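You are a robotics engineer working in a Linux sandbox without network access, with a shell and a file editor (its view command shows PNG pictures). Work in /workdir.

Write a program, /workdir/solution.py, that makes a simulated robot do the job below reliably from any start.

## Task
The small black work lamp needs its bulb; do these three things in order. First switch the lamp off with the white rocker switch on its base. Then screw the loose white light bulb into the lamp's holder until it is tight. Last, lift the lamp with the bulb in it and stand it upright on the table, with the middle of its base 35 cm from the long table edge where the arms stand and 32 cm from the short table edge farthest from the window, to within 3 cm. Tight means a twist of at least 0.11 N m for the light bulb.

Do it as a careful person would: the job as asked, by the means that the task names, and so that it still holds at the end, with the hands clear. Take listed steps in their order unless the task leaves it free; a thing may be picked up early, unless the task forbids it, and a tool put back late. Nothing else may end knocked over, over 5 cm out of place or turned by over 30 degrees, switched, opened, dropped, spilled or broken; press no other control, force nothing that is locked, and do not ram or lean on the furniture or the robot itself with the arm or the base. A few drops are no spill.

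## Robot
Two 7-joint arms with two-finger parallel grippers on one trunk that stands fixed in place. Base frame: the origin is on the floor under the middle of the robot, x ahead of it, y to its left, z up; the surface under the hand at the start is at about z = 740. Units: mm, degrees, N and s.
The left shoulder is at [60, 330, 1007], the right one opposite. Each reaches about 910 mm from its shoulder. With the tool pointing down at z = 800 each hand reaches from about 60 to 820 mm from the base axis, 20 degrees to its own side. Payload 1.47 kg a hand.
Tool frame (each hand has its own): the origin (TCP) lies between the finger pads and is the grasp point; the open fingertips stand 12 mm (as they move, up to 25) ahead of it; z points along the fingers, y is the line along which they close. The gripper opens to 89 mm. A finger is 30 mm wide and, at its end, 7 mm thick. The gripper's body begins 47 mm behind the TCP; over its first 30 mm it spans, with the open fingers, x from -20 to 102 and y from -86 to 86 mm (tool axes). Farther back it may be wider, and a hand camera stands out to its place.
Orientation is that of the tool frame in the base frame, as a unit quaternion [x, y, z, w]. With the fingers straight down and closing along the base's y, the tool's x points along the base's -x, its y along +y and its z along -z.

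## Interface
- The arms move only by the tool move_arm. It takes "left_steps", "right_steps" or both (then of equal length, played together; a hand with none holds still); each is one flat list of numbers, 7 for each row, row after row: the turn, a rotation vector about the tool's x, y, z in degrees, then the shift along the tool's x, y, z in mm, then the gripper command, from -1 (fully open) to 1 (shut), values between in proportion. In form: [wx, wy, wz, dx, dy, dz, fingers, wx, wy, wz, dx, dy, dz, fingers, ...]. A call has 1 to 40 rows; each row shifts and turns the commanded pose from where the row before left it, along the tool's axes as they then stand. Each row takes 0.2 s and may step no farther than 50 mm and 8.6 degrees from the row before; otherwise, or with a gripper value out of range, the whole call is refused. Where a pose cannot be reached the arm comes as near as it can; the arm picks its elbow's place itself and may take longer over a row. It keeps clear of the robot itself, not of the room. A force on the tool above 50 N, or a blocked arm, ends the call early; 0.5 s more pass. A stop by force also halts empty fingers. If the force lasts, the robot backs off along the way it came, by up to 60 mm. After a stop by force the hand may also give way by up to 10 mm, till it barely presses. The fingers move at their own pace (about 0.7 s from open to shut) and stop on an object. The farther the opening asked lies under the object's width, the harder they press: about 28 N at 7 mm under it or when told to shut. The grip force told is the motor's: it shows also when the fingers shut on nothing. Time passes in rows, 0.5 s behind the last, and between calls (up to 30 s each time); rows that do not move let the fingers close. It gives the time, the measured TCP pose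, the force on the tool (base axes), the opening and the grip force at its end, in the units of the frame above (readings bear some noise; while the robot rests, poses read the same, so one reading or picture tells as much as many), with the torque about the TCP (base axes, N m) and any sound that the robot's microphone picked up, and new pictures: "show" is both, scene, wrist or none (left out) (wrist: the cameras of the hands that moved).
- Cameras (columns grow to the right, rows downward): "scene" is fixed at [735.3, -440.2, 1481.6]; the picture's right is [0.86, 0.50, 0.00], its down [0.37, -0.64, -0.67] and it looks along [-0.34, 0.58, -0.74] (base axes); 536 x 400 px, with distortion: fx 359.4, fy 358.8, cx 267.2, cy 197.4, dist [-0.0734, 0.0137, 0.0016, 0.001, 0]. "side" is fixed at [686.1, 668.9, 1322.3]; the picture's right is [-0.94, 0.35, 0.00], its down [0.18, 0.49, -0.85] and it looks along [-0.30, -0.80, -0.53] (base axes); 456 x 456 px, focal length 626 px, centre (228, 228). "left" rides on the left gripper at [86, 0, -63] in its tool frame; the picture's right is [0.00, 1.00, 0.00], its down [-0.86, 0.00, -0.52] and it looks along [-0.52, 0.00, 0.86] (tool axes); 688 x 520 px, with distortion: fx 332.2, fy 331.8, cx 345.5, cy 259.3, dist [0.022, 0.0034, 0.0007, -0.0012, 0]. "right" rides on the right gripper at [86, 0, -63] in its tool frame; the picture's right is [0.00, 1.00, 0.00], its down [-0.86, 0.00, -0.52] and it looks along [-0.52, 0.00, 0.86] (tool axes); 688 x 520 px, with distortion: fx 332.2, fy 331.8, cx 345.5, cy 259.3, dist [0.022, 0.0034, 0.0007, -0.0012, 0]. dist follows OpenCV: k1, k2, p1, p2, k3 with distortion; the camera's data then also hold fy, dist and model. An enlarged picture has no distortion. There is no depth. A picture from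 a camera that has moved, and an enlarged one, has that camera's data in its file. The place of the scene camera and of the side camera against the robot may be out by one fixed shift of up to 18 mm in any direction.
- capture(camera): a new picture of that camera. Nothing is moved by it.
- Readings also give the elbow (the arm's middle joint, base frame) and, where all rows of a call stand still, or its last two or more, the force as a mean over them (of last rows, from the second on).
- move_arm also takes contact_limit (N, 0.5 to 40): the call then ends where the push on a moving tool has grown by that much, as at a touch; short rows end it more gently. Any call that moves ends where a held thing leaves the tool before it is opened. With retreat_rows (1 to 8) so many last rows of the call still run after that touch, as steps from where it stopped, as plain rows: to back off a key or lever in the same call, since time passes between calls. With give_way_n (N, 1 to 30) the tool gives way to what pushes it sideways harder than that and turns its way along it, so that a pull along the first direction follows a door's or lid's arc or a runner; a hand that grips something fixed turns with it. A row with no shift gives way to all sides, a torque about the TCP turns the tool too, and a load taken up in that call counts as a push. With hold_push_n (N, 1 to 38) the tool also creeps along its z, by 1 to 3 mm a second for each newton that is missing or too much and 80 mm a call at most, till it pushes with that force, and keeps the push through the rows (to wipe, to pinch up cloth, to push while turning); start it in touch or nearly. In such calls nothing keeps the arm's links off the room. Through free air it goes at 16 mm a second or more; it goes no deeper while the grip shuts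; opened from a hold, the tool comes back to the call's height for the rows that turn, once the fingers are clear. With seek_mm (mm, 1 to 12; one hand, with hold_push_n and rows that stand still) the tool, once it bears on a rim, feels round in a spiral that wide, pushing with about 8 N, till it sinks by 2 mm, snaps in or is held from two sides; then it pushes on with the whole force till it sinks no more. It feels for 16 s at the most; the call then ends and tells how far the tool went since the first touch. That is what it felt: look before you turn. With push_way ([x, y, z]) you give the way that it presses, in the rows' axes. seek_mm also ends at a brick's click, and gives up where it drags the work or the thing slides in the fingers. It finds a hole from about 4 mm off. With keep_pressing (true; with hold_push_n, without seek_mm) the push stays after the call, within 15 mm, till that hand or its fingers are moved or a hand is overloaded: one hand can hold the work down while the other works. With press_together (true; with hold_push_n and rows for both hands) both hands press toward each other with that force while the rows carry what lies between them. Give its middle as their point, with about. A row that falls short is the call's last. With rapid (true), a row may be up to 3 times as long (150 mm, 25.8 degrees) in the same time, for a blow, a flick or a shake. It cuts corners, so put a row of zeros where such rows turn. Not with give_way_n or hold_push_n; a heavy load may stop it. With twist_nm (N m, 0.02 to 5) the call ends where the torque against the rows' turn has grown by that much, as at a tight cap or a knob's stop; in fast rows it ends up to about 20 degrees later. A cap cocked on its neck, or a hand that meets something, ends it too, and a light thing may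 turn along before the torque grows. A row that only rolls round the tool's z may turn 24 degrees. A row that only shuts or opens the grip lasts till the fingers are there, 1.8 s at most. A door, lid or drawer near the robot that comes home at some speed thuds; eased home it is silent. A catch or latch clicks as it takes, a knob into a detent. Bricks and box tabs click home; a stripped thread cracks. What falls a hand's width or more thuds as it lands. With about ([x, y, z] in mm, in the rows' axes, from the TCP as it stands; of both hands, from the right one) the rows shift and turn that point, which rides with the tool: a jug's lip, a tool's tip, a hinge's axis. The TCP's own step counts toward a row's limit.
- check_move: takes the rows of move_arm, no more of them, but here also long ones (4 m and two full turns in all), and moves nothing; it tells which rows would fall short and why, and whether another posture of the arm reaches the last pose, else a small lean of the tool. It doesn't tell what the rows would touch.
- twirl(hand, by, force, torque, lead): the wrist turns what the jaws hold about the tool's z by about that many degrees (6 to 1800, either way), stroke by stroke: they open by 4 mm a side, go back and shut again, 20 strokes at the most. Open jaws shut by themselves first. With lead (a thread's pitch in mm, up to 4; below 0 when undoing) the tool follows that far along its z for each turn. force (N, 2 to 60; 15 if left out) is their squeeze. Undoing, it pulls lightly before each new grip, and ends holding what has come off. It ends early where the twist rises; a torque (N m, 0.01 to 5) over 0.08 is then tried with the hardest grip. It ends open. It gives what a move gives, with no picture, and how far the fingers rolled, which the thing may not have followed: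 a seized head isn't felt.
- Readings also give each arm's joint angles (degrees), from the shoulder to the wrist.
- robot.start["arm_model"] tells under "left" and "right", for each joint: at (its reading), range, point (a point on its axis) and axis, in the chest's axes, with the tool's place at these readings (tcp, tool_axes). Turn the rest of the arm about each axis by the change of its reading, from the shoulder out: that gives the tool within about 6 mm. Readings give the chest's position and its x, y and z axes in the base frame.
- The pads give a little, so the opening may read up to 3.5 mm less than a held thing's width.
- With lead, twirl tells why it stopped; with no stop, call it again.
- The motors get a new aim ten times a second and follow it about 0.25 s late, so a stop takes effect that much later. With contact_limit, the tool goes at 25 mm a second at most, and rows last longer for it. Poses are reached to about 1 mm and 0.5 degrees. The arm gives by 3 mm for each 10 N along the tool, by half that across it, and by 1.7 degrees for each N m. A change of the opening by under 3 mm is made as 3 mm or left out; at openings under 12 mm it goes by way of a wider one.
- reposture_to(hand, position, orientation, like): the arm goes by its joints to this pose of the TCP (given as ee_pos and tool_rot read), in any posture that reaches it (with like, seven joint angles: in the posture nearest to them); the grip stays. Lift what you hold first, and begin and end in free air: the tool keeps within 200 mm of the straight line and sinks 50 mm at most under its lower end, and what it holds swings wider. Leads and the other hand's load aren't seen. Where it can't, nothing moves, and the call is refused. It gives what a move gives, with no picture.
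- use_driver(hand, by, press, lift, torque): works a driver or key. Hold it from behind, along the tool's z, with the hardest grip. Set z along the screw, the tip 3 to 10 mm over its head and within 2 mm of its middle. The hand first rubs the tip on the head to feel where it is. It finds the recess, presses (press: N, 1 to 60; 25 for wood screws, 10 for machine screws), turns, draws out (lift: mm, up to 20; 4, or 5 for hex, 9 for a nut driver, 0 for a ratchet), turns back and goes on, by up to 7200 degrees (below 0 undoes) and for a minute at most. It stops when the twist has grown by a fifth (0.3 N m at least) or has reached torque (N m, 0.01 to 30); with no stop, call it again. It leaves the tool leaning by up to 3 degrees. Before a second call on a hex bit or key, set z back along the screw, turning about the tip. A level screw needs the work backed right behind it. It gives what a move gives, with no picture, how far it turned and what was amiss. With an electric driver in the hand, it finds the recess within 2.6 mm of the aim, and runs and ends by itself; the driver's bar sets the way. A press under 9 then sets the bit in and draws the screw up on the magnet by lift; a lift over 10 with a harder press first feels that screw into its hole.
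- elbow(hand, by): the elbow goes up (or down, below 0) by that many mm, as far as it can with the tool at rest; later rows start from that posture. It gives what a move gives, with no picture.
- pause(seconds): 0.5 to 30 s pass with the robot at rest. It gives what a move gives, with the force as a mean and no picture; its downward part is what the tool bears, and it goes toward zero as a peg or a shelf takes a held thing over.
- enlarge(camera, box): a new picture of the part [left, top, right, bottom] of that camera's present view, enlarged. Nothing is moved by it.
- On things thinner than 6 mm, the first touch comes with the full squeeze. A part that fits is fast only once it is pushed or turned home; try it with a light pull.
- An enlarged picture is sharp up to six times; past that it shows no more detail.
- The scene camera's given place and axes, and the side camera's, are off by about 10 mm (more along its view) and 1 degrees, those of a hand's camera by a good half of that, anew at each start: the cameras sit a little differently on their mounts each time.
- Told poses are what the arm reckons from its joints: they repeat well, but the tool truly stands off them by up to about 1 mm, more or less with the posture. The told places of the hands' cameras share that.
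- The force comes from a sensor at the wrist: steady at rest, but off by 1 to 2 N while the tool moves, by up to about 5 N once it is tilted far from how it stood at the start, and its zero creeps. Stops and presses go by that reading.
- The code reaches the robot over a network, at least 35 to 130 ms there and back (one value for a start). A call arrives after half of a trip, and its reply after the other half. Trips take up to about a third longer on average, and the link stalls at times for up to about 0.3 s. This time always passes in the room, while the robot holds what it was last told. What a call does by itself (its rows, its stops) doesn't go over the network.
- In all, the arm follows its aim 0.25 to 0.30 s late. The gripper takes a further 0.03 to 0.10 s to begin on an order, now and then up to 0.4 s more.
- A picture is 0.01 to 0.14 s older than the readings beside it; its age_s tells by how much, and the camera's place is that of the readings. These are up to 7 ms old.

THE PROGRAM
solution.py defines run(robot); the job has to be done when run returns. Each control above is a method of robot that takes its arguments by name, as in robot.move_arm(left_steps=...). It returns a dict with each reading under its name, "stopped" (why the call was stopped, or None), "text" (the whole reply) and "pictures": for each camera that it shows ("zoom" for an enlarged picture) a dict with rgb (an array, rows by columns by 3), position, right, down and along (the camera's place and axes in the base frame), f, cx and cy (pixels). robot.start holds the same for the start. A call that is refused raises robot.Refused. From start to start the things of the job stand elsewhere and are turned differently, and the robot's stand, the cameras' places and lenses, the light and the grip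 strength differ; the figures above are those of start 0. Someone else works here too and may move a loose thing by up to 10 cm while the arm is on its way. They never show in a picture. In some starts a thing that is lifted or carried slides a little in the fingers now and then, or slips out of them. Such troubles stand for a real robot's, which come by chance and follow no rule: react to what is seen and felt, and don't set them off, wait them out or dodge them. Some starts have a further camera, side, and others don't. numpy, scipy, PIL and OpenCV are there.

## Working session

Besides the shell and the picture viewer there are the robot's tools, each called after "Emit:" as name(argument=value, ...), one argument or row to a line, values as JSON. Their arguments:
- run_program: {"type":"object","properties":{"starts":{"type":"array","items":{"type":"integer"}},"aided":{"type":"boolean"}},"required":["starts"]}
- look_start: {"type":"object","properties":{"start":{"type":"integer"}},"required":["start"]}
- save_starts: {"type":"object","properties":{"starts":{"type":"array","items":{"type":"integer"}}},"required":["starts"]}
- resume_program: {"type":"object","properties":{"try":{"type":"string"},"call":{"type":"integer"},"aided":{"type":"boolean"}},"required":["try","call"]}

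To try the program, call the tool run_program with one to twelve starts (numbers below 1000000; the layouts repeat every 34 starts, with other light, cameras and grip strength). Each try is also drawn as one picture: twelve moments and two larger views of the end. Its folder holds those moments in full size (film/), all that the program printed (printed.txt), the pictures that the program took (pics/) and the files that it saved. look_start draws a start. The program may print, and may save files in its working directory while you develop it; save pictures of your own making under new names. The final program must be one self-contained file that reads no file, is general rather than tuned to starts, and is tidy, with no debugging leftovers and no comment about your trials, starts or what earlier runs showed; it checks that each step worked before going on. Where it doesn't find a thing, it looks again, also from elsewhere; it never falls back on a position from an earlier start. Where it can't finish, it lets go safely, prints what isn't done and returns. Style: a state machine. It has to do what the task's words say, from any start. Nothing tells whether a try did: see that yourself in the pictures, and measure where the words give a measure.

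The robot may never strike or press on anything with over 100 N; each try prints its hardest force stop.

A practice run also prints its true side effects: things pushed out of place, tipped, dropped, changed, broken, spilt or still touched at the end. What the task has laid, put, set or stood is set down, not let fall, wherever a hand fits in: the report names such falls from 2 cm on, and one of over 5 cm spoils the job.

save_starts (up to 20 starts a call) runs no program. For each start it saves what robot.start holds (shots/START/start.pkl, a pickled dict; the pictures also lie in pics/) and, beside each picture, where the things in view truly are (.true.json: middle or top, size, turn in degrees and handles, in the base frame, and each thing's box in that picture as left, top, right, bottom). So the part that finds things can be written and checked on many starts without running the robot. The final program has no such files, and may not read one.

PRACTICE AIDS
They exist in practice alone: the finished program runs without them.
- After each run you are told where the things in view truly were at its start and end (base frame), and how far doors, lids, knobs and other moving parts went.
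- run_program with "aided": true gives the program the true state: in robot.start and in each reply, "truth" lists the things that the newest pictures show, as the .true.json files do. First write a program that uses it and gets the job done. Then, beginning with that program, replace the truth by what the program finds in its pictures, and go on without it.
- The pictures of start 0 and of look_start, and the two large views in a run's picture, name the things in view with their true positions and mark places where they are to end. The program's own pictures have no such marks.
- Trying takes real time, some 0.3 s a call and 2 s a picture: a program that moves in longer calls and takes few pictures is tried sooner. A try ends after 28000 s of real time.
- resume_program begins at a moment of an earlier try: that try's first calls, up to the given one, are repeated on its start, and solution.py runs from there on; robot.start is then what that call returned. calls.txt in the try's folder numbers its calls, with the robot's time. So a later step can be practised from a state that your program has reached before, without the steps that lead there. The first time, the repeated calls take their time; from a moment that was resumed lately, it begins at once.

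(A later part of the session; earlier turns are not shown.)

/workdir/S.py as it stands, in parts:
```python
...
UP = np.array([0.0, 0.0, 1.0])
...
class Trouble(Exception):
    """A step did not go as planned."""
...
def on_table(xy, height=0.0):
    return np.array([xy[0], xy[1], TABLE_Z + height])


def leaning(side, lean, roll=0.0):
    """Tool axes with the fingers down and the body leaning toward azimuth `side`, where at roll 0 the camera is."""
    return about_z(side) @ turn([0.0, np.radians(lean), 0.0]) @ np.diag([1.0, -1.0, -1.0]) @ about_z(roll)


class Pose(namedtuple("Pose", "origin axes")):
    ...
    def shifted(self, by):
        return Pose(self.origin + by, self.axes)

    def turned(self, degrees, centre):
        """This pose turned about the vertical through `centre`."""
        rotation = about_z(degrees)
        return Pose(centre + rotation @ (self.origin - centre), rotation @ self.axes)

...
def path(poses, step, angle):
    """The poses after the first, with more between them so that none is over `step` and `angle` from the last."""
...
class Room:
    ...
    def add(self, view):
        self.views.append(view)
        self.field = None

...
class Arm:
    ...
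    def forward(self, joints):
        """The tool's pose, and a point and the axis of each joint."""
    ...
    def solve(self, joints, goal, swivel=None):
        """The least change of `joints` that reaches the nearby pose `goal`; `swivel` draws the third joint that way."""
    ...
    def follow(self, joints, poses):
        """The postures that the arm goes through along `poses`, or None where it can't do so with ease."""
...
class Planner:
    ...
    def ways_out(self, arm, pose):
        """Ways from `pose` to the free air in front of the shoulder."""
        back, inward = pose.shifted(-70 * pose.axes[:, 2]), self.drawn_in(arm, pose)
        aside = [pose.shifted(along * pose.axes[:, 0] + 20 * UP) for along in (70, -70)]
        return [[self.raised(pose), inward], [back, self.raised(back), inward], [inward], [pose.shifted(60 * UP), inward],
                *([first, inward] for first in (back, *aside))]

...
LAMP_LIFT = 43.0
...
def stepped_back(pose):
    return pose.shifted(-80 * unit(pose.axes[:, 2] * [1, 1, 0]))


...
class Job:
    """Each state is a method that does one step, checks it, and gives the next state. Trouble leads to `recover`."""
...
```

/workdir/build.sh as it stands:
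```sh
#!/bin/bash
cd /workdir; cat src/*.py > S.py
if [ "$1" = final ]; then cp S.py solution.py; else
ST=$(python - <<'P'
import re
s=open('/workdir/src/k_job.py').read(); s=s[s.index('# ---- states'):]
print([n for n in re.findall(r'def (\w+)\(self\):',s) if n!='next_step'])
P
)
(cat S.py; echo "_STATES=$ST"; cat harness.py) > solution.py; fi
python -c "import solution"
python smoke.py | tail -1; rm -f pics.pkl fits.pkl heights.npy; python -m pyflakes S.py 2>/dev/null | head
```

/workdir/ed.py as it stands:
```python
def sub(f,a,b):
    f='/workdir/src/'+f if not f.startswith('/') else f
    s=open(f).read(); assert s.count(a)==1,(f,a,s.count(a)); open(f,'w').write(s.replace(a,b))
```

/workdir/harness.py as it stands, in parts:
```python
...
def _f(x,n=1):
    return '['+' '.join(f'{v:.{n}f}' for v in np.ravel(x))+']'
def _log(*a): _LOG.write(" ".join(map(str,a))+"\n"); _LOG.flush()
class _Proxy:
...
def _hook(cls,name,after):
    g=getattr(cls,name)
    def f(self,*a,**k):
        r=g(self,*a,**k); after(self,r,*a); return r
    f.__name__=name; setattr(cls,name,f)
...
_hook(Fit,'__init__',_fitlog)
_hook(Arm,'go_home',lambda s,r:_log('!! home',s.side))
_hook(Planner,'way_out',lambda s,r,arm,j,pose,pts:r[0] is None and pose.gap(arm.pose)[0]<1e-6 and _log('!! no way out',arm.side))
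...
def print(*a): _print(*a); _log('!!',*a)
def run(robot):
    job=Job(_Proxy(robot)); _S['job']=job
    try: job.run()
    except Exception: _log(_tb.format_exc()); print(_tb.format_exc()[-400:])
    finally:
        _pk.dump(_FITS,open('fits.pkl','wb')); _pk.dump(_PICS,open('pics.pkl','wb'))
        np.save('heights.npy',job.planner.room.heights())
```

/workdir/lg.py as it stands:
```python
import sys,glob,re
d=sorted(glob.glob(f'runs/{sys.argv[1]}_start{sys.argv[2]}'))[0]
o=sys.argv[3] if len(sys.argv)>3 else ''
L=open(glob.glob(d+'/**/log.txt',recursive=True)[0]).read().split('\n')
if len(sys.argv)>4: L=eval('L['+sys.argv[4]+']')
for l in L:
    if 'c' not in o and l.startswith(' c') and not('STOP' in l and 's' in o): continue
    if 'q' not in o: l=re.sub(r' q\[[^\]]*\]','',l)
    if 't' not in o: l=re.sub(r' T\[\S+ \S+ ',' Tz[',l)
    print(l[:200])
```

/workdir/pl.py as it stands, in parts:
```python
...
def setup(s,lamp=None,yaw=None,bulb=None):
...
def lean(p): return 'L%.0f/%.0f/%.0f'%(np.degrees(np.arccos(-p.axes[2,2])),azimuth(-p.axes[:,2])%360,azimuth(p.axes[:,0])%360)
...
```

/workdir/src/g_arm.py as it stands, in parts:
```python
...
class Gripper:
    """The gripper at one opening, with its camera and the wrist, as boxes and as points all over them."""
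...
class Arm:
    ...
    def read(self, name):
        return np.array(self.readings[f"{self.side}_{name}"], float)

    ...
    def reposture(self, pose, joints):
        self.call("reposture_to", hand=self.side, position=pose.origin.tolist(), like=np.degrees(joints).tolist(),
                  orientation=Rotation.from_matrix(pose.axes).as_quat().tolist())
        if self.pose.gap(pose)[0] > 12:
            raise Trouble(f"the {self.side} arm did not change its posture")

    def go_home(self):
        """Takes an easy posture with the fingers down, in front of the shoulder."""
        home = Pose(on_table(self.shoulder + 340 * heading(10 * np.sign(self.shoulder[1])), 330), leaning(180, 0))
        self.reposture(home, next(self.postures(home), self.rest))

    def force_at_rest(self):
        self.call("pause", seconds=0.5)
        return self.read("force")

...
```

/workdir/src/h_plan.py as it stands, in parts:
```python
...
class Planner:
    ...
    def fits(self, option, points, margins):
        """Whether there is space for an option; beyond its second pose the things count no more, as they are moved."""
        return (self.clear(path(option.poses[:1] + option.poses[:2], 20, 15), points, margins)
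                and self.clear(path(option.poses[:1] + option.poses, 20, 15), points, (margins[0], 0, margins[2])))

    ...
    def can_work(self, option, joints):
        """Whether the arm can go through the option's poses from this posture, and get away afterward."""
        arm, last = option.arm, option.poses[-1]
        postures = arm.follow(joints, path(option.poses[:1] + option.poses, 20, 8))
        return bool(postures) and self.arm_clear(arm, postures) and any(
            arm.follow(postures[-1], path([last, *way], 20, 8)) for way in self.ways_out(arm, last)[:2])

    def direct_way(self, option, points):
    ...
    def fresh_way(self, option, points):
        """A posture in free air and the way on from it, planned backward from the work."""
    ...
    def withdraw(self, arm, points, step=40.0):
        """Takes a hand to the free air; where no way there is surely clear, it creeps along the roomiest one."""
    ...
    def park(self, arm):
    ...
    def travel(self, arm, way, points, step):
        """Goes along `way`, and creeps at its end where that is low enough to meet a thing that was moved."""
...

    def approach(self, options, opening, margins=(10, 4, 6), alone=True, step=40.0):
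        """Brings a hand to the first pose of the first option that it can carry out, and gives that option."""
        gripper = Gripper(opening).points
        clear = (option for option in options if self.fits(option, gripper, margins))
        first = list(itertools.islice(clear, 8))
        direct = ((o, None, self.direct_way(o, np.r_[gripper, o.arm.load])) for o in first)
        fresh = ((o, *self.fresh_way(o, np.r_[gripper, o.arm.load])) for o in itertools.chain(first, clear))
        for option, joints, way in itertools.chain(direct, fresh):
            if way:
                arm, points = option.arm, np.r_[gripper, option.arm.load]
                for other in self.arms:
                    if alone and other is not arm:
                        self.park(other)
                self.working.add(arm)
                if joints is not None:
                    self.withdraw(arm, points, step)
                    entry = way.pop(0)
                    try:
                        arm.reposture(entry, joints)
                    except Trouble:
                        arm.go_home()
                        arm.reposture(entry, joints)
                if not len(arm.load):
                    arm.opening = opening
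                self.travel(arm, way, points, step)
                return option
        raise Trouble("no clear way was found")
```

Emit:
run_program(
  starts=[104,106,118,121],
  aided=true,
)

```text
start 104: the program ran to its end; ended at 540 s after 253 calls; force stops 0; side effects: none; picture: runs/021_start104/film.png
truly, at the start (base frame, mm): lamp switch middle [693.0, 106.0, 758.0], turned to 10.0 degrees (shut -10.0, open 10.0); work lamp middle [671.0, 96.0, 790.0], turned 111.0 degrees; table corner top [630.0, -70.0, 740.0], turned -90.0 degrees; lamp plug middle [630.0, 234.0, 806.0], turned 0.0 degrees; light bulb middle [600.0, -50.0, 792.0], turned -90.0 degrees; memory stick middle [627.0, -140.0, 744.0], turned -10.0 degrees; memory stick middle [627.0, -201.0, 744.0], turned 8.0 degrees; memory stick middle [635.0, -171.0, 744.0], turned -1.0 degrees; lamp cord middle [662.0, 138.0, 749.0]
truly, at the end (base frame, mm): lamp switch middle [621.0, -12.0, 758.0], turned to -10.0 degrees (shut -10.0, open 10.0); work lamp middle [631.0, -34.0, 790.0], turned -161.0 degrees; table corner top [630.0, -70.0, 740.0], turned -90.0 degrees; front spare board slot left latch middle [583.0, -610.0, 796.0], turned to 35.0 degrees (shut 0.0, open 35.0); rear spare board slot left latch middle [597.0, -615.0, 797.0], turned to 0.0 degrees (shut 0.0, open 35.0); speed dial middle [664.0, -404.0, 777.0], turned to 0.0 degrees (shut 0.0, open 270.0); processor middle [600.0, -515.0, 746.0], turned -82.0 degrees; chip tray middle [600.0, -515.0, 743.0], turned -82.0 degrees; tester switch middle [662.0, -355.0, 771.0], turned to -10.0 degrees (shut -10.0, open 10.0); lamp plug middle [630.0, 234.0, 806.0], turned 0.0 degrees; block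 battery middle [675.0, -452.0, 753.0], turned -90.0 degrees; fan tester middle [675.0, -402.0, 758.0], turned -90.0 degrees; memory module middle [597.0, -685.0, 804.0], turned -90.0 degrees; coin cell clip middle [663.0, -631.0, 793.0], turned to 0.0 degrees (shut 0.0, open 35.0); coin cell middle [675.0, -631.0, 790.0], turned -90.0 degrees; socket plate middle [650.0, -685.0, 792.0], turned to -0.0 degrees (shut 0.0, open 110.0)
truly, parts that move: lamp switch turns from -10 (shut) to 10 (open) degrees: 10 at the start, -10 to 10 on the way, -10 at the end; power button slides from 0 (shut) to 2 (open) mm: -0 at the start, -0 to -0 on the way, -0 at the end; fan speed button slides from 0 (shut) to 2 (open) mm: -0 at the start, -0 to -0 on the way, -0 at the end; bit case lid turns from 0 (shut) to 150 (open) degrees: -0 at the start, -0 to -0 on the way, -0 at the end; reset button slides from 0 (shut) to 2 (open) mm: -0 at the start, -0 to -0 on the way, -0 at the end; tester switch turns from -10 (shut) to 10 (open) degrees: -10 at the start, -10 to -10 on the way, -10 at the end; speed dial turns from 0 (shut) to 270 (open) degrees: 0 at the start, 0 to 0 on the way, 0 at the end; socket plate turns from 0 (shut) to 110 (open) degrees: -0 at the start, -0 to -0 on the way, -0 at the end
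set_lamp_down: the left hand did not get there (out of reach)
The job is done.

start 106: the program ran to its end; ended at 333 s after 179 calls; force stops 0; side effects: none; picture: runs/021_start106/film.png
truly, at the start (base frame, mm): lamp switch middle [512.0, 123.0, 758.0], turned to 10.0 degrees (shut -10.0, open 10.0); work lamp middle [535.0, 131.0, 790.0], turned -75.0 degrees; table corner top [530.0, -20.0, 740.0], turned -90.0 degrees; lamp plug middle [530.0, 284.0, 806.0], turned 0.0 degrees; light bulb middle [500.0, 0.0, 792.0], turned -90.0 degrees; lamp cord middle [468.0, 235.0, 746.0]; reset button middle [722.0, -37.0, 1074.0], slid to -0.0 (shut 0.0, open 2.0); fan speed button middle [717.0, -14.0, 1073.0], slid to -0.0 (shut 0.0, open 2.0); power button middle [721.0, 17.0, 1073.0], slid to -0.0 (shut 0.0, open 2.0); memory stick middle [527.0, -90.0, 744.0], turned -10.0 degrees; memory stick middle [527.0, -151.0, 744.0], turned 8.0 degrees; memory stick middle [535.0, -121.0, 744.0], turned -1.0 degrees; tester switch middle [562.0, -305.0, 771.0], turned to -10.0 degrees (shut -10.0, open 10.0); bit case lid middle [649.0, 286.0, 759.0], turned to -0.0 degrees (shut 0.0, open 150.0); speed dial middle [564.0, -354.0, 777.0], turned to 0.0 degrees (shut 0.0, open 270.0); bit case middle [648.0, 286.0, 748.0], turned -50.0 degrees
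truly, at the end (base frame, mm): lamp switch middle [503.0, 14.0, 758.0], turned to -10.0 degrees (shut -10.0, open 10.0); work lamp middle [528.0, 17.0, 790.0], turned -89.0 degrees; table corner top [530.0, -20.0, 740.0], turned -90.0 degrees; front spare board slot left latch middle [483.0, -560.0, 796.0], turned to 35.0 degrees (shut 0.0, open 35.0); rear spare board slot left latch middle [497.0, -565.0, 797.0], turned to 0.0 degrees (shut 0.0, open 35.0); lamp plug middle [530.0, 284.0, 806.0], turned 0.0 degrees; speed dial middle [564.0, -354.0, 777.0], turned to 0.0 degrees (shut 0.0, open 270.0); processor middle [500.0, -465.0, 746.0], turned -82.0 degrees; coin cell clip middle [563.0, -581.0, 793.0], turned to 0.0 degrees (shut 0.0, open 35.0); chip tray middle [500.0, -465.0, 743.0], turned -82.0 degrees; memory module middle [497.0, -635.0, 804.0], turned -90.0 degrees; coin cell middle [575.0, -581.0, 790.0], turned -90.0 degrees; block battery middle [575.0, -402.0, 753.0], turned -90.0 degrees; tester switch middle [562.0, -305.0, 771.0], turned to -10.0 degrees (shut -10.0, open 10.0); fan tester middle [575.0, -352.0, 758.0], turned -90.0 degrees; socket plate middle [550.0, -635.0, 792.0], turned to -0.0 degrees (shut 0.0, open 110.0)
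truly, parts that move: lamp switch turns from -10 (shut) to 10 (open) degrees: 10 at the start, -10 to 10 on the way, -10 at the end; reset button slides from 0 (shut) to 2 (open) mm: -0 at the start, -0 to -0 on the way, -0 at the end; fan speed button slides from 0 (shut) to 2 (open) mm: -0 at the start, -0 to -0 on the way, -0 at the end; power button slides from 0 (shut) to 2 (open) mm: -0 at the start, -0 to -0 on the way, -0 at the end; tester switch turns from -10 (shut) to 10 (open) degrees: -10 at the start, -10 to -10 on the way, -10 at the end; bit case lid turns from 0 (shut) to 150 (open) degrees: -0 at the start, -0 to -0 on the way, -0 at the end; speed dial turns from 0 (shut) to 270 (open) degrees: 0 at the start, 0 to 0 on the way, 0 at the end; front computer slot left latch turns from 0 (shut) to 35 (open) degrees: 0 at the start, 0 to 0 on the way, 0 at the end
The job is done.

start 118: the program ran to its end; ended at 324 s after 166 calls; force stops 0; side effects: none; picture: runs/021_start118/film.png
truly, at the start (base frame, mm): lamp switch middle [619.0, 4.0, 758.0], turned to 10.0 degrees (shut -10.0, open 10.0); work lamp middle [597.0, 16.0, 790.0], turned 57.0 degrees; table corner top [580.0, -120.0, 740.0], turned -90.0 degrees; tester switch middle [612.0, -405.0, 771.0], turned to -10.0 degrees (shut -10.0, open 10.0); speed dial middle [614.0, -454.0, 777.0], turned to 0.0 degrees (shut 0.0, open 270.0); memory stick middle [577.0, -251.0, 744.0], turned 8.0 degrees; front radiator screw middle [828.0, -232.0, 989.0], turned to 720.0 degrees (shut 720.0, open 0.0); reset button middle [772.0, -137.0, 1074.0], slid to -0.0 (shut 0.0, open 2.0); fan tester middle [625.0, -452.0, 758.0], turned -90.0 degrees; memory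 stick middle [585.0, -220.0, 744.0], turned -1.0 degrees; fan speed button middle [767.0, -113.0, 1073.0], slid to -0.0 (shut 0.0, open 2.0); memory stick middle [577.0, -190.0, 744.0], turned -10.0 degrees; light bulb middle [550.0, -100.0, 792.0], turned -90.0 degrees; lamp plug middle [580.0, 184.0, 806.0], turned 0.0 degrees; block battery middle [625.0, -501.0, 753.0], turned -90.0 degrees; power button middle [771.0, -83.0, 1073.0], slid to -0.0 (shut 0.0, open 2.0)
truly, at the end (base frame, mm): lamp switch middle [565.0, -94.0, 758.0], turned to -10.0 degrees (shut -10.0, open 10.0); work lamp middle [578.0, -73.0, 790.0], turned -38.0 degrees; table corner top [580.0, -120.0, 740.0], turned -90.0 degrees; speed dial middle [614.0, -454.0, 777.0], turned to 0.0 degrees (shut 0.0, open 270.0); tester switch middle [612.0, -405.0, 771.0], turned to -10.0 degrees (shut -10.0, open 10.0); fan tester middle [625.0, -452.0, 758.0], turned -90.0 degrees; processor middle [550.0, -565.0, 746.0], turned -82.0 degrees; block battery middle [625.0, -501.0, 753.0], turned -90.0 degrees; chip tray middle [550.0, -565.0, 743.0], turned -82.0 degrees; lamp plug middle [580.0, 184.0, 806.0], turned 0.0 degrees; memory stick middle [577.0, -251.0, 744.0], turned 8.0 degrees; coin cell middle [625.0, -681.0, 790.0], turned -90.0 degrees; memory module middle [547.0, -735.0, 804.0], turned -90.0 degrees; memory stick middle [585.0, -220.0, 744.0], turned -1.0 degrees; memory stick middle [577.0, -190.0, 744.0], turned -10.0 degrees; socket plate middle [600.0, -735.0, 792.0], turned to -0.0 degrees (shut 0.0, open 110.0)
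truly, parts that move: lamp switch turns from -10 (shut) to 10 (open) degrees: 10 at the start, -10 to 10 on the way, -10 at the end; tester switch turns from -10 (shut) to 10 (open) degrees: -10 at the start, -10 to -10 on the way, -10 at the end; speed dial turns from 0 (shut) to 270 (open) degrees: 0 at the start, 0 to 0 on the way, 0 at the end; front radiator screw turns from 720 (shut) to 0 (open) degrees: 720 at the start, 720 to 720 on the way, 720 at the end; reset button slides from 0 (shut) to 2 (open) mm: -0 at the start, -0 to -0 on the way, -0 at the end; fan speed button slides from 0 (shut) to 2 (open) mm: -0 at the start, -0 to -0 on the way, -0 at the end; power button slides from 0 (shut) to 2 (open) mm: -0 at the start, -0 to -0 on the way, -0 at the end; bit case lid turns from 0 (shut) to 150 (open) degrees: -0 at the start, -0 to -0 on the way, -0 at the end
The job is done.

start 121: the program ran to its end; ended at 396 s after 195 calls; force stops 0; side effects: none; picture: runs/021_start121/film.png
truly, at the start (base frame, mm): lamp switch middle [581.0, 15.0, 758.0], turned to 10.0 degrees (shut -10.0, open 10.0); work lamp middle [558.0, 25.0, 790.0], turned 63.0 degrees; table corner top [530.0, -120.0, 740.0], turned -90.0 degrees; light bulb middle [500.0, -100.0, 792.0], turned -90.0 degrees; lamp plug middle [530.0, 184.0, 806.0], turned 0.0 degrees; reset button middle [722.0, -137.0, 1074.0], slid to -0.0 (shut 0.0, open 2.0); fan speed button middle [717.0, -114.0, 1073.0], slid to -0.0 (shut 0.0, open 2.0); memory stick middle [527.0, -190.0, 744.0], turned -10.0 degrees; memory stick middle [535.0, -221.0, 744.0], turned -1.0 degrees; memory stick middle [527.0, -251.0, 744.0], turned 8.0 degrees; power button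 middle [721.0, -83.0, 1073.0], slid to -0.0 (shut 0.0, open 2.0); lamp cord middle [514.0, 54.0, 747.0]; bit case lid middle [649.0, 186.0, 759.0], turned to -0.0 degrees (shut 0.0, open 150.0); tester switch middle [562.0, -405.0, 771.0], turned to -10.0 degrees (shut -10.0, open 10.0); bit case middle [648.0, 186.0, 748.0], turned -50.0 degrees; speed dial middle [564.0, -454.0, 777.0], turned to 0.0 degrees (shut 0.0, open 270.0)
truly, at the end (base frame, mm): lamp switch middle [509.0, -88.0, 758.0], turned to -10.0 degrees (shut -10.0, open 10.0); work lamp middle [534.0, -85.0, 790.0], turned -88.0 degrees; table corner top [530.0, -120.0, 740.0], turned -90.0 degrees; speed dial middle [564.0, -454.0, 777.0], turned to 0.0 degrees (shut 0.0, open 270.0); tester switch middle [562.0, -405.0, 771.0], turned to -10.0 degrees (shut -10.0, open 10.0); fan tester middle [575.0, -452.0, 758.0], turned -90.0 degrees; block battery middle [575.0, -502.0, 753.0], turned -90.0 degrees; processor middle [500.0, -565.0, 746.0], turned -82.0 degrees; chip tray middle [500.0, -565.0, 743.0], turned -82.0 degrees; lamp plug middle [530.0, 184.0, 806.0], turned 0.0 degrees; memory stick middle [527.0, -251.0, 744.0], turned 8.0 degrees; coin cell clip middle [563.0, -681.0, 793.0], turned to 0.0 degrees (shut 0.0, open 35.0); coin cell middle [575.0, -681.0, 790.0], turned -90.0 degrees; front radiator screw middle [778.0, -232.0, 989.0], turned to 720.0 degrees (shut 720.0, open 0.0); memory stick middle [535.0, -221.0, 744.0], turned -1.0 degrees; memory module middle [497.0, -735.0, 804.0], turned -90.0 degrees
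truly, parts that move: lamp switch turns from -10 (shut) to 10 (open) degrees: 10 at the start, -10 to 10 on the way, -10 at the end; reset button slides from 0 (shut) to 2 (open) mm: -0 at the start, -0 to -0 on the way, -0 at the end; fan speed button slides from 0 (shut) to 2 (open) mm: -0 at the start, -0 to -0 on the way, -0 at the end; power button slides from 0 (shut) to 2 (open) mm: -0 at the start, -0 to -0 on the way, -0 at the end; bit case lid turns from 0 (shut) to 150 (open) degrees: -0 at the start, -0 to -0 on the way, -0 at the end; tester switch turns from -10 (shut) to 10 (open) degrees: -10 at the start, -10 to -10 on the way, -10 at the end; speed dial turns from 0 (shut) to 270 (open) degrees: 0 at the start, 0 to 0 on the way, 0 at the end; front radiator rotor turns from 0 (shut) to 360 (open) degrees: -0 at the start, -0 to -0 on the way, -0 at the end
The job is done.
```

```bash
cd /workdir; python dg.py 021; for s in 104 106 118 121; do grep '^==' runs/021_start$s/log.txt | tail -1; done; python lg.py 021 104 c | grep -n -A45 '== inspect_lamp' | head -110
```

```text
021 104(L2) str8/720 rel718.0 H153.8 walk2/-1.0 tilt0 unw 138 112 car2 rock -0.65 0.35 0.32 0.50 0.22 0.33 like .90 .21 .95 .84 low griB0.66 insL0.76 F11
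      !! no way out left
      !! set_lamp_down: the left hand did not get there (out of reach)
      !! no way out left
021 106(L4) str8/724 rel721.0 H153.5 walk1/-2.0 tilt1 unw -36 car1 rock -0.71 0.34 0.29 0.22 like .94 .41 .97 .67 low griB0.68 scrB0.81 F11
021 118(L16) str7/734 rel717.0 H153.9 walk5/-13.0 tilt1 unw -168 car1 rock -1.29 0.29 0.42 0.37 like .89 .29 .98 .82 low griB0.78 griL0.8 F9
021 121(L19) str6/720 rel714.0 H154.0 walk2/-7.0 tilt1 unw -175 car2 rock -1.12 0.27 0.26 0.33 0.22 like .90 .28 .98 .76 low lifB0.79 insL0.8 F12
== finish cpu75 mem391
== finish cpu44 mem334
== finish cpu47 mem352
== finish cpu53 mem337
250:== inspect_lamp cpu45 mem335
251-!! no way out left
252- c155 move_ l n40 conta=12.00 t284 [582.0 131.6 1007.9] F[-0.3 0.2 -0.2] Tz[0.010] w72.0 
253- c156 move_ l n29 conta=12.00 t291 [450.4 183.7 1045.8] F[-0.3 0.2 -0.2] Tz[0.020] w72.0 
254- c157 repos l n0 t297 [463.9 214.5 1049.9] F[-0.4 0.6 0.0] Tz[0.010] w72.0 
255- c158 move_ l n7 t299 [670.4 154.9 962.5] F[-0.3 0.6 -0.5] Tz[0.010] w88.8 
256- c159 move_ l n12 conta=12.00 t302 [670.2 155.9 908.1] F[-0.3 0.5 -0.1] Tz[0.000] w88.8 
257-  option left lean9 side90 cam90 None gaps [64 36 154] cpu46
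258-  fit LAMP [670.8 95.4 739.5] ax[0.2 -0.4] sup0.76/178 pic 37
259-  fit BULB [671.5 95.2 893.3] ax[0.6 -0.6] sup0.83/88 pic 37
260-  height 153.8
261-  rocker [20.00 0.32]
262-== lift_lamp cpu47 mem335
263- c162 move_ l n9 t308 [463.6 215.2 1050.0] F[-0.2 0.8 -0.2] Tz[0.010] w88.8 
264- c163 repos l n0 t310 [451.7 179.3 1050.6] F[-0.3 -0.2 -1.4] Tz[0.050] w88.8 
265- c164 move_ l n3 t311 [538.5 144.5 1013.5] F[-0.6 -0.6 -1.1] Tz[0.080] w72.0 
266- c165 move_ l n40 conta=12.00 t322 [595.2 124.4 860.9] F[-0.5 -0.2 -1.3] Tz[0.070] w72.0 
267- c166 move_ l n9 conta=12.00 t324 [595.1 124.3 816.1] F[-0.4 -0.2 -1.2] Tz[0.060] w72.0 
268-  option left lean65 side160 cam160 None gaps [21 0 6] cpu49
269-  fit LAMP [670.4 95.0 739.6] ax[0.6 -0.2] sup0.81/150 pic 38
270-  fit BULB [670.4 95.1 891.6] ax[2.1 -0.6] sup0.89/63 pic 38
271-  height 152.0
272- c168 move_ l n17 conta=12.00 t328 [670.6 94.6 817.3] F[-0.5 -0.4 -1.6] Tz[0.080] w72.0 
273- c169 move_ l n1 t329 [670.6 95.0 818.3] F[-0.2 -0.5 -1.1] Tz[0.080] w72.0 
274- c170 move_ l n1 t330 [670.8 95.4 818.6] F[-0.8 -0.6 -1.4] Tz[0.070] w36.5 
275- c171 move_ l n6 t332 [671.3 96.3 859.7] F[-0.4 -0.5 -7.7] Tz[0.060] w36.5 
276-  TRUTH work lamp [672.0, 96.0, 832.0] yaw 111.0 tilt 0
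277-  TRUTH light bulb [672.0, 96.0, 909.0] yaw -88.0 tilt 0
278-== carry_lamp cpu50 mem336
279-  fit LAMP [671.9 95.2 781.5] ax[0.4 -0.0] sup0.81/114 pic 39
280- c173 move_ l n8 conta=3.50 t335 [664.1 76.1 861.3] F[-0.2 -0.6 -7.2] Tz[0.110] w36.5 
281-  TRUTH work lamp [665.0, 76.0, 833.0] yaw 128.0 tilt 0
282-  TRUTH light bulb [665.0, 76.0, 910.0] yaw -71.0 tilt 0
283- c174 move_ l n8 conta=3.50 t336 [658.8 58.1 861.2] F[-0.5 -0.7 -7.1] Tz[0.130] w36.5 
284-  TRUTH work lamp [660.0, 58.0, 833.0] yaw 136.0 tilt 0
285-  TRUTH light bulb [660.0, 58.0, 910.0] yaw -63.0 tilt 0
286- c175 move_ l n11 conta=3.50 t337 [658.7 57.7 861.1] F[-0.6 -0.7 -7.1] Tz[0.120] w36.5 
287- c176 move_ l n10 conta=3.50 t338 [658.7 57.7 861.2] F[-0.5 -0.6 -7.0] Tz[0.120] w36.5 
288-== set_lamp_down cpu50 mem336
289- c177 move_ l n26 conta=10.00 t344 [658.9 60.0 818.6] F[-0.1 -1.2 -3.6] Tz[0.110] w36.5 STOP stopped in row 26 (left hand): the force on the tool changed by as much as was asked; the commanded pose no
290-  TRUTH work lamp [660.0, 60.0, 790.0] yaw 136.0 tilt 0
291-  TRUTH light bulb [660.0, 60.0, 868.0] yaw -63.0 tilt 0
292- c178 move_ l n1 t345 [658.8 60.0 818.6] F[-0.6 -0.9 -1.0] Tz[0.150] w72.0 
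293- c179 move_ l n16 conta=12.00 t347 [614.9 57.9 818.8] F[-0.7 -0.9 -1.0] Tz[0.140] w72.0 
294-!! set_lamp_down: the left hand did not get there (out of reach)
295-== recover cpu50 mem336
--
347:== inspect_lamp cpu67 mem391
348- c220 move_ l n10 t456 [424.6 121.5 1049.4] F[-0.5 0.1 0.7] Tz[0.010] w88.8 
349- c221 repos l n0 t461 [451.8 179.5 1049.8] F[-0.5 0.3 0.0] Tz[0.020] w88.8 
350- c222 move_ l n6 t463 [629.8 111.8 963.0] F[-0.4 0.4 -0.4] Tz[0.020] w88.8 
351- c223 move_ l n12 conta=12.00 t466 [629.3 111.6 907.2] F[-0.5 0.4 -0.1] Tz[0.020] w88.8 
352-  option left lean9 side120 cam120 None gaps [84 36 154] cpu69
353-  fit LAMP [659.0 60.4 739.7] ax[0.1 0.0] sup0.82/181 pic 55
354-  fit BULB [659.4 60.8 893.2] ax[0.4 -0.2] sup0.85/85 pic 55
355-  height 153.5
356-  rocker [46.00 0.22]
357-== lift_lamp cpu69 mem391
358- c226 move_ l n8 t472 [451.6 180.0 1050.4] F[-0.2 0.6 0.0] Tz[0.000] w88.8 
359- c227 move_ l n9 t474 [466.0 438.4 1050.1] F[-0.7 0.2 -0.2] Tz[0.030] w88.8 
360- c228 move_ r n2 t475 [465.7 -438.6 1049.6] F[0.0 -0.1 0.3] Tz[0.010] w88.8 
361- c229 repos r n0 t479 [414.1 -105.0 1050.2] F[1.1 0.0 0.5] Tz[0.100] w88.8 
362- c230 move_ r n4 t480 [536.0 -28.5 1009.4] F[1.0 -0.6 0.6] Tz[0.150] w72.0 
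363- c231 move_ r n40 conta=12.00 t489 [595.6 11.3 871.2] F[1.0 0.0 0.6] Tz[0.080] w72.0 
364- c232 move_ r n11 conta=12.00 t491 [595.7 11.1 816.4] F[0.6 0.2 0.9] Tz[0.030] w72.0 
365-  option right lean65 side218 cam218 None gaps [41 6 6] cpu72
366-  fit LAMP [658.0 58.5 740.6] ax[0.6 0.4] sup0.91/150 pic 56
367-  fit BULB [658.2 58.6 893.2] ax[0.9 0.6] sup0.94/66 pic 56
368-  height 152.6
369- c234 move_ r n17 conta=12.00 t496 [658.2 60.8 818.8] F[0.9 0.0 0.4] Tz[0.070] w72.0 
370- c235 move_ r n1 t496 [659.3 59.9 818.9] F[1.1 -0.3 0.5] Tz[0.120] w72.0 
371- c236 move_ r n1 t498 [659.4 59.8 818.8] F[1.2 -0.1 0.5] Tz[0.130] w36.5 
372- c237 move_ r n6 t500 [659.4 59.5 861.2] F[0.8 0.1 -5.3] Tz[0.070] w36.5 
373-  TRUTH work lamp [660.0, 60.0, 833.0] yaw 135.0 tilt 0
374-  TRUTH light bulb [660.0, 59.0, 910.0] yaw -63.0 tilt 0
375-== carry_lamp cpu72 mem391
376-  fit LAMP [659.1 58.5 783.2] ax[0.4 0.2] sup0.82/114 pic 57
377- c239 move_ r n8 conta=3.50 t502 [656.0 49.4 860.2] F[0.9 0.3 -5.8] Tz[0.050] w36.5 
378-  TRUTH work lamp [656.0, 50.0, 832.0] yaw 156.0 tilt 0
379-  TRUTH light bulb [656.0, 49.0, 909.0] yaw -42.0 tilt 0
380- c240 move_ r n8 conta=3.50 t505 [646.1 16.7 861.2] F[1.1 0.2 -5.8] Tz[0.040] w36.5 
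381-  TRUTH work lamp [646.0, 17.0, 833.0] yaw 178.0 tilt 0
382-  TRUTH light bulb [646.0, 17.0, 910.0] yaw -21.0 tilt 0
383- c241 move_ r n8 conta=3.50 t507 [635.7 -15.1 860.7] F[1.0 0.4 -6.4] Tz[0.040] w36.5 
384-  TRUTH work lamp [636.0, -15.0, 832.0] yaw -169.0 tilt 0
385-  TRUTH light bulb [636.0, -15.0, 910.0] yaw -8.0 tilt 0
386- c242 move_ r n5 conta=3.50 t508 [630.8 -35.7 860.2] F[0.7 0.1 -6.6] Tz[-0.020] w36.5 
387-  TRUTH work lamp [631.0, -35.0, 832.0] yaw -161.0 tilt 0
388-  TRUTH light bulb [631.0, -36.0, 909.0] yaw 0.0 tilt 0
389-== set_lamp_down cpu73 mem391
390- c243 move_ r n26 conta=10.00 t514 [630.9 -34.9 818.9] F[1.0 0.0 -3.7] Tz[0.030] w36.5 STOP stopped in row 26 (right hand): the force on the tool changed by as much as was asked; the commanded pose no
391-  TRUTH work lamp [631.0, -34.0, 790.0] yaw -161.0 tilt 0
392-  TRUTH light bulb [631.0, -34.0, 868.0] yaw 0.0 tilt 0
--
395:== inspect_lamp cpu73 mem391
396- c246 move_ r n11 t524 [454.9 -185.3 1050.0] F[0.6 0.1 -0.3] Tz[0.100] w72.0 
397- c247 repos r n0 t528 [424.1 -120.0 1050.7] F[0.0 -0.1 0.0] Tz[0.000] w72.0 
398- c248 move_ r n6 t530 [570.3 -36.5 961.7] F[-0.2 -0.2 -0.1] Tz[0.010] w88.8 
399- c249 move_ r n12 conta=12.00 t533 [570.0 -34.9 907.9] F[0.1 0.0 0.4] Tz[0.010] w88.8 
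400-  option right lean9 side180 cam180 None gaps [179 36 154] cpu74
401-  fit LAMP [631.0 -35.3 740.0] ax[0.1 -0.1] sup0.91/179 pic 59
402-  fit BULB [629.9 -35.2 893.8] ax[-0.7 0.1] sup0.89/89 pic 59
403-  height 153.8
404-  rocker [109.00 0.33]
405-== finish cpu75 mem391
406- c252 move_ r n8 t537 [421.7 -119.8 1049.7] F[0.4 -0.1 -0.2] Tz[0.010] w88.8 
407- c253 move_ r n13 t540 [464.7 -438.1 1050.1] F[-0.1 -0.3 0.1] Tz[0.020] w88.8 
408-!! The job is done.
409-
```

```bash
cd /workdir && python lg.py 021 104 cq 262:300 | cut -c1-210; grep -n "move_arm" runs/021_start104/calls.txt | sed -n 1,2p | cut -c1-300; grep -E "^ ?17[3-6]" runs/021_start104/calls.txt | cut -c1-600
```

```text
 c162 move_ l n9 t308 [463.6 215.2 1050.0] F[-0.2 0.8 -0.2] Tz[0.010] w88.8 q[9 -14 2 118 10 73 98] 
 c163 repos l n0 t310 [451.7 179.3 1050.6] F[-0.3 -0.2 -1.4] Tz[0.050] w88.8 q[25 -37 2 171 15 -20 170] 
 c164 move_ l n3 t311 [538.5 144.5 1013.5] F[-0.6 -0.6 -1.1] Tz[0.080] w72.0 q[41 -7 -16 156 10 -35 172] 
 c165 move_ l n40 conta=12.00 t322 [595.2 124.4 860.9] F[-0.5 -0.2 -1.3] Tz[0.070] w72.0 q[146 -66 -110 138 19 -68 115] 
 c166 move_ l n9 conta=12.00 t324 [595.1 124.3 816.1] F[-0.4 -0.2 -1.2] Tz[0.060] w72.0 q[149 -72 -117 135 12 -70 116] 
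  option left lean65 side160 cam160 None gaps [21 0 6] cpu49
  fit LAMP [670.4 95.0 739.6] ax[0.6 -0.2] sup0.81/150 pic 38
  fit BULB [670.4 95.1 891.6] ax[2.1 -0.6] sup0.89/63 pic 38
  height 152.0
 c168 move_ l n17 conta=12.00 t328 [670.6 94.6 817.3] F[-0.5 -0.4 -1.6] Tz[0.080] w72.0 q[156 -73 -117 118 17 -60 112] 
 c169 move_ l n1 t329 [670.6 95.0 818.3] F[-0.2 -0.5 -1.1] Tz[0.080] w72.0 q[156 -73 -117 118 16 -60 112] 
 c170 move_ l n1 t330 [670.8 95.4 818.6] F[-0.8 -0.6 -1.4] Tz[0.070] w36.5 q[156 -74 -117 118 16 -60 112] 
 c171 move_ l n6 t332 [671.3 96.3 859.7] F[-0.4 -0.5 -7.7] Tz[0.060] w36.5 q[154 -68 -113 120 23 -59 112] 
  TRUTH work lamp [672.0, 96.0, 832.0] yaw 111.0 tilt 0
  TRUTH light bulb [672.0, 96.0, 909.0] yaw -88.0 tilt 0
== carry_lamp cpu50 mem336
  fit LAMP [671.9 95.2 781.5] ax[0.4 -0.0] sup0.81/114 pic 39
 c173 move_ l n8 conta=3.50 t335 [664.1 76.1 861.3] F[-0.2 -0.6 -7.2] Tz[0.110] w36.5 q[171 -71 -114 106 35 -76 115] 
  TRUTH work lamp [665.0, 76.0, 833.0] yaw 128.0 tilt 0
  TRUTH light bulb [665.0, 76.0, 910.0] yaw -71.0 tilt 0
 c174 move_ l n8 conta=3.50 t336 [658.8 58.1 861.2] F[-0.5 -0.7 -7.1] Tz[0.130] w36.5 q[175 -93 -94 93 21 -92 96] 
  TRUTH work lamp [660.0, 58.0, 833.0] yaw 136.0 tilt 0
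  TRUTH light bulb [660.0, 58.0, 910.0] yaw -63.0 tilt 0
 c175 move_ l n11 conta=3.50 t337 [658.7 57.7 861.1] F[-0.6 -0.7 -7.1] Tz[0.120] w36.5 q[175 -93 -94 93 21 -92 96] 
 c176 move_ l n10 conta=3.50 t338 [658.7 57.7 861.2] F[-0.5 -0.6 -7.0] Tz[0.120] w36.5 q[175 -93 -94 93 21 -92 96] 
== set_lamp_down cpu50 mem336
 c177 move_ l n26 conta=10.00 t344 [658.9 60.0 818.6] F[-0.1 -1.2 -3.6] Tz[0.110] w36.5 q[175 -103 -91 92 12 -92 91] STOP stopped in row 26 (left hand): the force on the tool changed by as much as was
  TRUTH work lamp [660.0, 60.0, 790.0] yaw 136.0 tilt 0
  TRUTH light bulb [660.0, 60.0, 868.0] yaw -63.0 tilt 0
 c178 move_ l n1 t345 [658.8 60.0 818.6] F[-0.6 -0.9 -1.0] Tz[0.150] w72.0 q[175 -103 -91 92 12 -92 91] 
 c179 move_ l n16 conta=12.00 t347 [614.9 57.9 818.8] F[-0.7 -0.9 -1.0] Tz[0.140] w72.0 q[176 -90 -106 102 25 -95 110] 
!! set_lamp_down: the left hand did not get there (out of reach)
== recover cpu50 mem336
!! no way out left
 c180 move_ l n40 conta=12.00 t357 [499.2 117.1 971.4] F[-0.6 -0.7 -1.1] Tz[0.100] w72.0 q[165 -38 -104 138 64 -84 136] 
 c181 move_ l n21 conta=12.00 t362 [439.1 147.7 1051.1] F[-0.1 -0.3 -1.1] Tz[0.070] w72.0 q[132 -24 -64 145 83 -77 129] 
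 c182 move_ l n9 t364 [466.0 439.5 1051.3] F[-1.1 -1.1 -0.3] Tz[0.010] w72.0 q[91 -25 -64 146 83 -77 129] 
== survey cpu51 mem336
1:1 1.8 s move_arm
3:3 3.5 s move_arm
173 334.6 s move_arm
174 336.2 s move_arm
175 336.9 s move_arm
176 337.7 s move_arm
```

View /workdir/runs/021_start104/film.png

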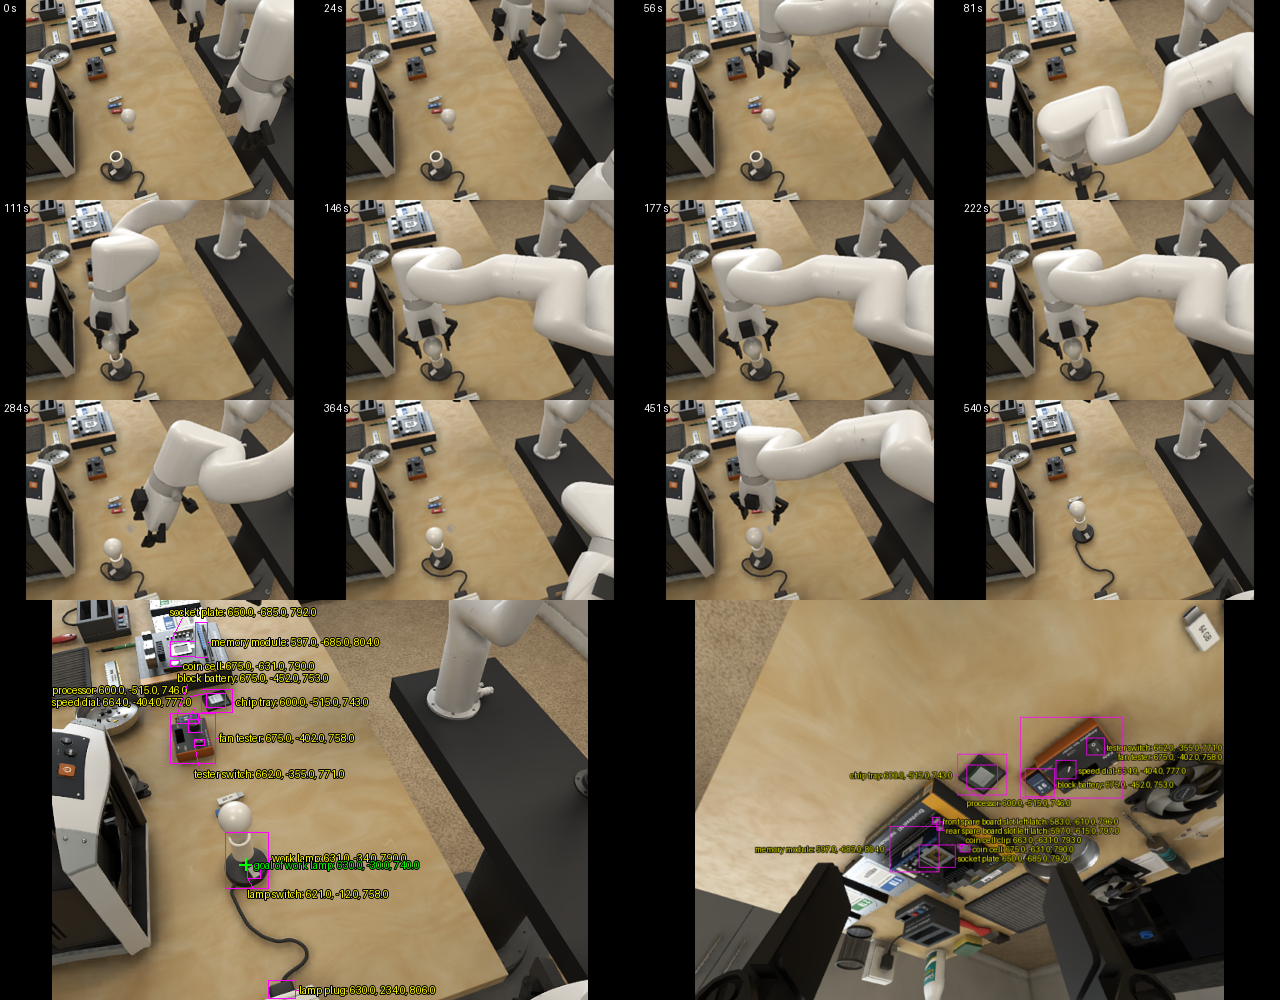

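```bash
cd /workdir && cat > t22.py <<'P'
from pl import *
j=setup(2); arm=j.arms[0]
print(np.degrees(arm.limits).round())
q=np.radians([25,-37,2,171,15,-20,170]); p=arm.forward(q)[0]; print(p.origin, lean(p))
foot=on_table((670.4,95)); 
take=Pose(foot+78*UP,leaning(160,65)); sb=stepped_back(take)
for way in j.planner.ways_out(arm,sb)[:2]:
    P=arm.follow(q,path([p,*way[::-1],sb],20,8))
    print(P and np.degrees(P[::3]).round())
q=np.radians([149,-72,-117,135,12,-70,116]); print(arm.forward(q)[0].origin,arm.forward(q)[1][3])
goal=on_table((630,-30)); 
way = [take.turned(t * 87, foot).shifted(t * t * (goal-foot) + LAMP_LIFT * UP) for t in np.linspace(0, 1, 7)]
for pose in path([sb,take,*way],20,8):
    q=arm.solve(q,pose); print(pose.origin.round(),np.degrees(q).round(),arm.forward(q)[1][3].round())
P
python t22.py
```

```text
[[-175. -116. -175.   -3. -175.  -95. -175.]
 [ 175.  118.  175.  181.  175.  178.  175.]]
[ 451.75324961  177.66671654 1056.39280516] L66/159/161
None
None
[595.16881067 121.45889326 814.68557196] [ 329.40479802  437.10759744 1075.00884051]
[614. 116. 818.] [ 150.  -72. -117.  131.   13.  -68.  116.] [ 332.  430. 1075.]
[633. 109. 818.] [ 152.  -72. -117.  127.   14.  -65.  115.] [ 335.  422. 1074.]
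[652. 102. 818.] [ 154.  -73. -117.  122.   15.  -63.  114.] [ 339.  413. 1072.]
[670.  95. 818.] [ 156.  -73. -117.  118.   16.  -60.  113.] [ 342.  403. 1070.]
[670.  95. 832.] [ 156.  -71. -116.  119.   18.  -60.  113.] [ 339.  404. 1081.]
[670.  95. 847.] [ 155.  -69. -115.  119.   20.  -59.  113.] [ 335.  405. 1092.]
[670.  95. 861.] [ 155.  -67. -114.  120.   23.  -58.  112.] [ 332.  406. 1103.]
[670.  93. 861.] [ 160.  -68. -114.  116.   27.  -66.  114.] [ 340.  379. 1097.]
[669.  92. 861.] [ 166.  -69. -115.  111.   32.  -73.  115.] [ 345.  351. 1089.]
[668.  86. 861.] [ 173.  -71. -115.  104.   37.  -79.  116.] [ 349.  320. 1079.]
[666.  81. 861.] [ 179.  -74. -116.   95.   41.  -84.  116.] [ 348.  288. 1068.]
[663.  72. 861.] [ 186.  -76. -117.   84.   44.  -88.  116.] [ 343.  252. 1054.]
[660.  64. 861.] [ 194.  -79. -118.   70.   48.  -91.  114.] [ 332.  212. 1037.]
[656.  52. 861.] [ 206.  -84. -119.   48.   51.  -91.  109.] [ 304.  159. 1012.]
[652.  39. 861.] [ 200.  -79. -124.   66.   56. -102.  122.] [ 322.  191. 1034.]
[647.  24. 861.] [ 180.  -62. -128.  120.   64. -118.  151.] [ 334.  290. 1118.]
[642.   8. 861.] [ 260. -113. -146.  -71.   68.  -86.   64.] [ 75.  75. 854.]
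[638.  -5. 861.] [ 177.  -48. -132.  145.   76. -123.  175.] [ 302.  304. 1179.]
[634. -17. 861.] [ 277. -123. -154. -112.   61. -103.   42.] [ 11. 113. 810.]
[630. -30. 861.] [ 231.  -53. -162.   -7.   89. -126.  202.] [ 213.  113. 1142.]
```

```bash
cd /workdir && python - <<'P'
from ed import sub
sub('h_plan.py','''    def approach(self, options, opening, margins=(10, 4, 6), alone=True, step=40.0):
        """Brings a hand to the first pose of the first option that it can carry out, and gives that option."""
        gripper = Gripper(opening).points
        clear = (option for option in options if self.fits(option, gripper, margins))
        first = list(itertools.islice(clear, 8))
        direct = ((o, None, self.direct_way(o, np.r_[gripper, o.arm.load])) for o in first)
        fresh = ((o, *self.fresh_way(o, np.r_[gripper, o.arm.load])) for o in itertools.chain(first, clear))
        for option, joints, way in itertools.chain(direct, fresh):
            if way:
                arm, points = option.arm, np.r_[gripper, option.arm.load]
                for other in self.arms:
                    if alone and other is not arm:
                        self.park(other)
                self.working.add(arm)
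                if joints is not None:
                    self.withdraw(arm, points, step)
                    entry = way.pop(0)
                    try:
                        arm.reposture(entry, joints)
                    except Trouble:
                        arm.go_home()
                        arm.reposture(entry, joints)
                if not len(arm.load):
                    arm.opening = opening
                self.travel(arm, way, points, step)
                return option
        raise Trouble("no clear way was found")
''','''    def plans(self, options, gripper, margins):
        """The options that can be carried out, each with the posture to take first, if any, and the way to it."""
        clear = (option for option in options if self.fits(option, gripper, margins))
        first = list(itertools.islice(clear, 8))
        direct = ((o, None, self.direct_way(o, np.r_[gripper, o.arm.load])) for o in first)
        fresh = ((o, *self.fresh_way(o, np.r_[gripper, o.arm.load])) for o in itertools.chain(first, clear))
        return ((option, joints, way) for option, joints, way in itertools.chain(direct, fresh) if way)

    def approach(self, options, opening, margins=(10, 4, 6), alone=True, step=40.0):
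        """Brings a hand to the first pose of the first option that it can carry out, and gives that option."""
        gripper = Gripper(opening).points
        for option, joints, way in itertools.islice(self.plans(options, gripper, margins), 6):
            arm, points = option.arm, np.r_[gripper, option.arm.load]
            for other in self.arms:
                if alone and other is not arm:
                    self.park(other)
            self.working.add(arm)
            if joints is not None:
                self.withdraw(arm, points, step)
                arm.change_posture(way.pop(0), joints)
            if not len(arm.load):
                arm.opening = opening
            self.travel(arm, way, points, step)
            if len(option.poses) == 1 or self.can_work(option, arm.joints):
                return option
        raise Trouble("no clear way was found")
''')
sub('g_arm.py','''    def force_at_rest(self):''','''    def change_posture(self, pose, joints):
        try:
            self.reposture(pose, joints)
        except Trouble:
            self.go_home()
            self.reposture(pose, joints)

    def force_at_rest(self):''')
s=open('harness.py').read()
s=s.replace("_hook(Arm,'go_home'","_hook(Planner,'can_work',lambda s,r,o,j:not r and np.array_equal(j,o.arm.joints) and _log('!! awkward',o.arm.side,_f(np.degrees(j),0)))\n_hook(Arm,'go_home'")
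s=s.replace("    job=Job(_Proxy(robot))","    import os; _log('cwd',os.getcwd(),[k for k in robot.start if 'left' not in k and 'right' not in k])\n    job=Job(_Proxy(robot))")
open('harness.py','w').write(s)
P
./build.sh
```

```text
Not done: switching the lamp off, screwing the bulb in, standing the lamp at its place.
```

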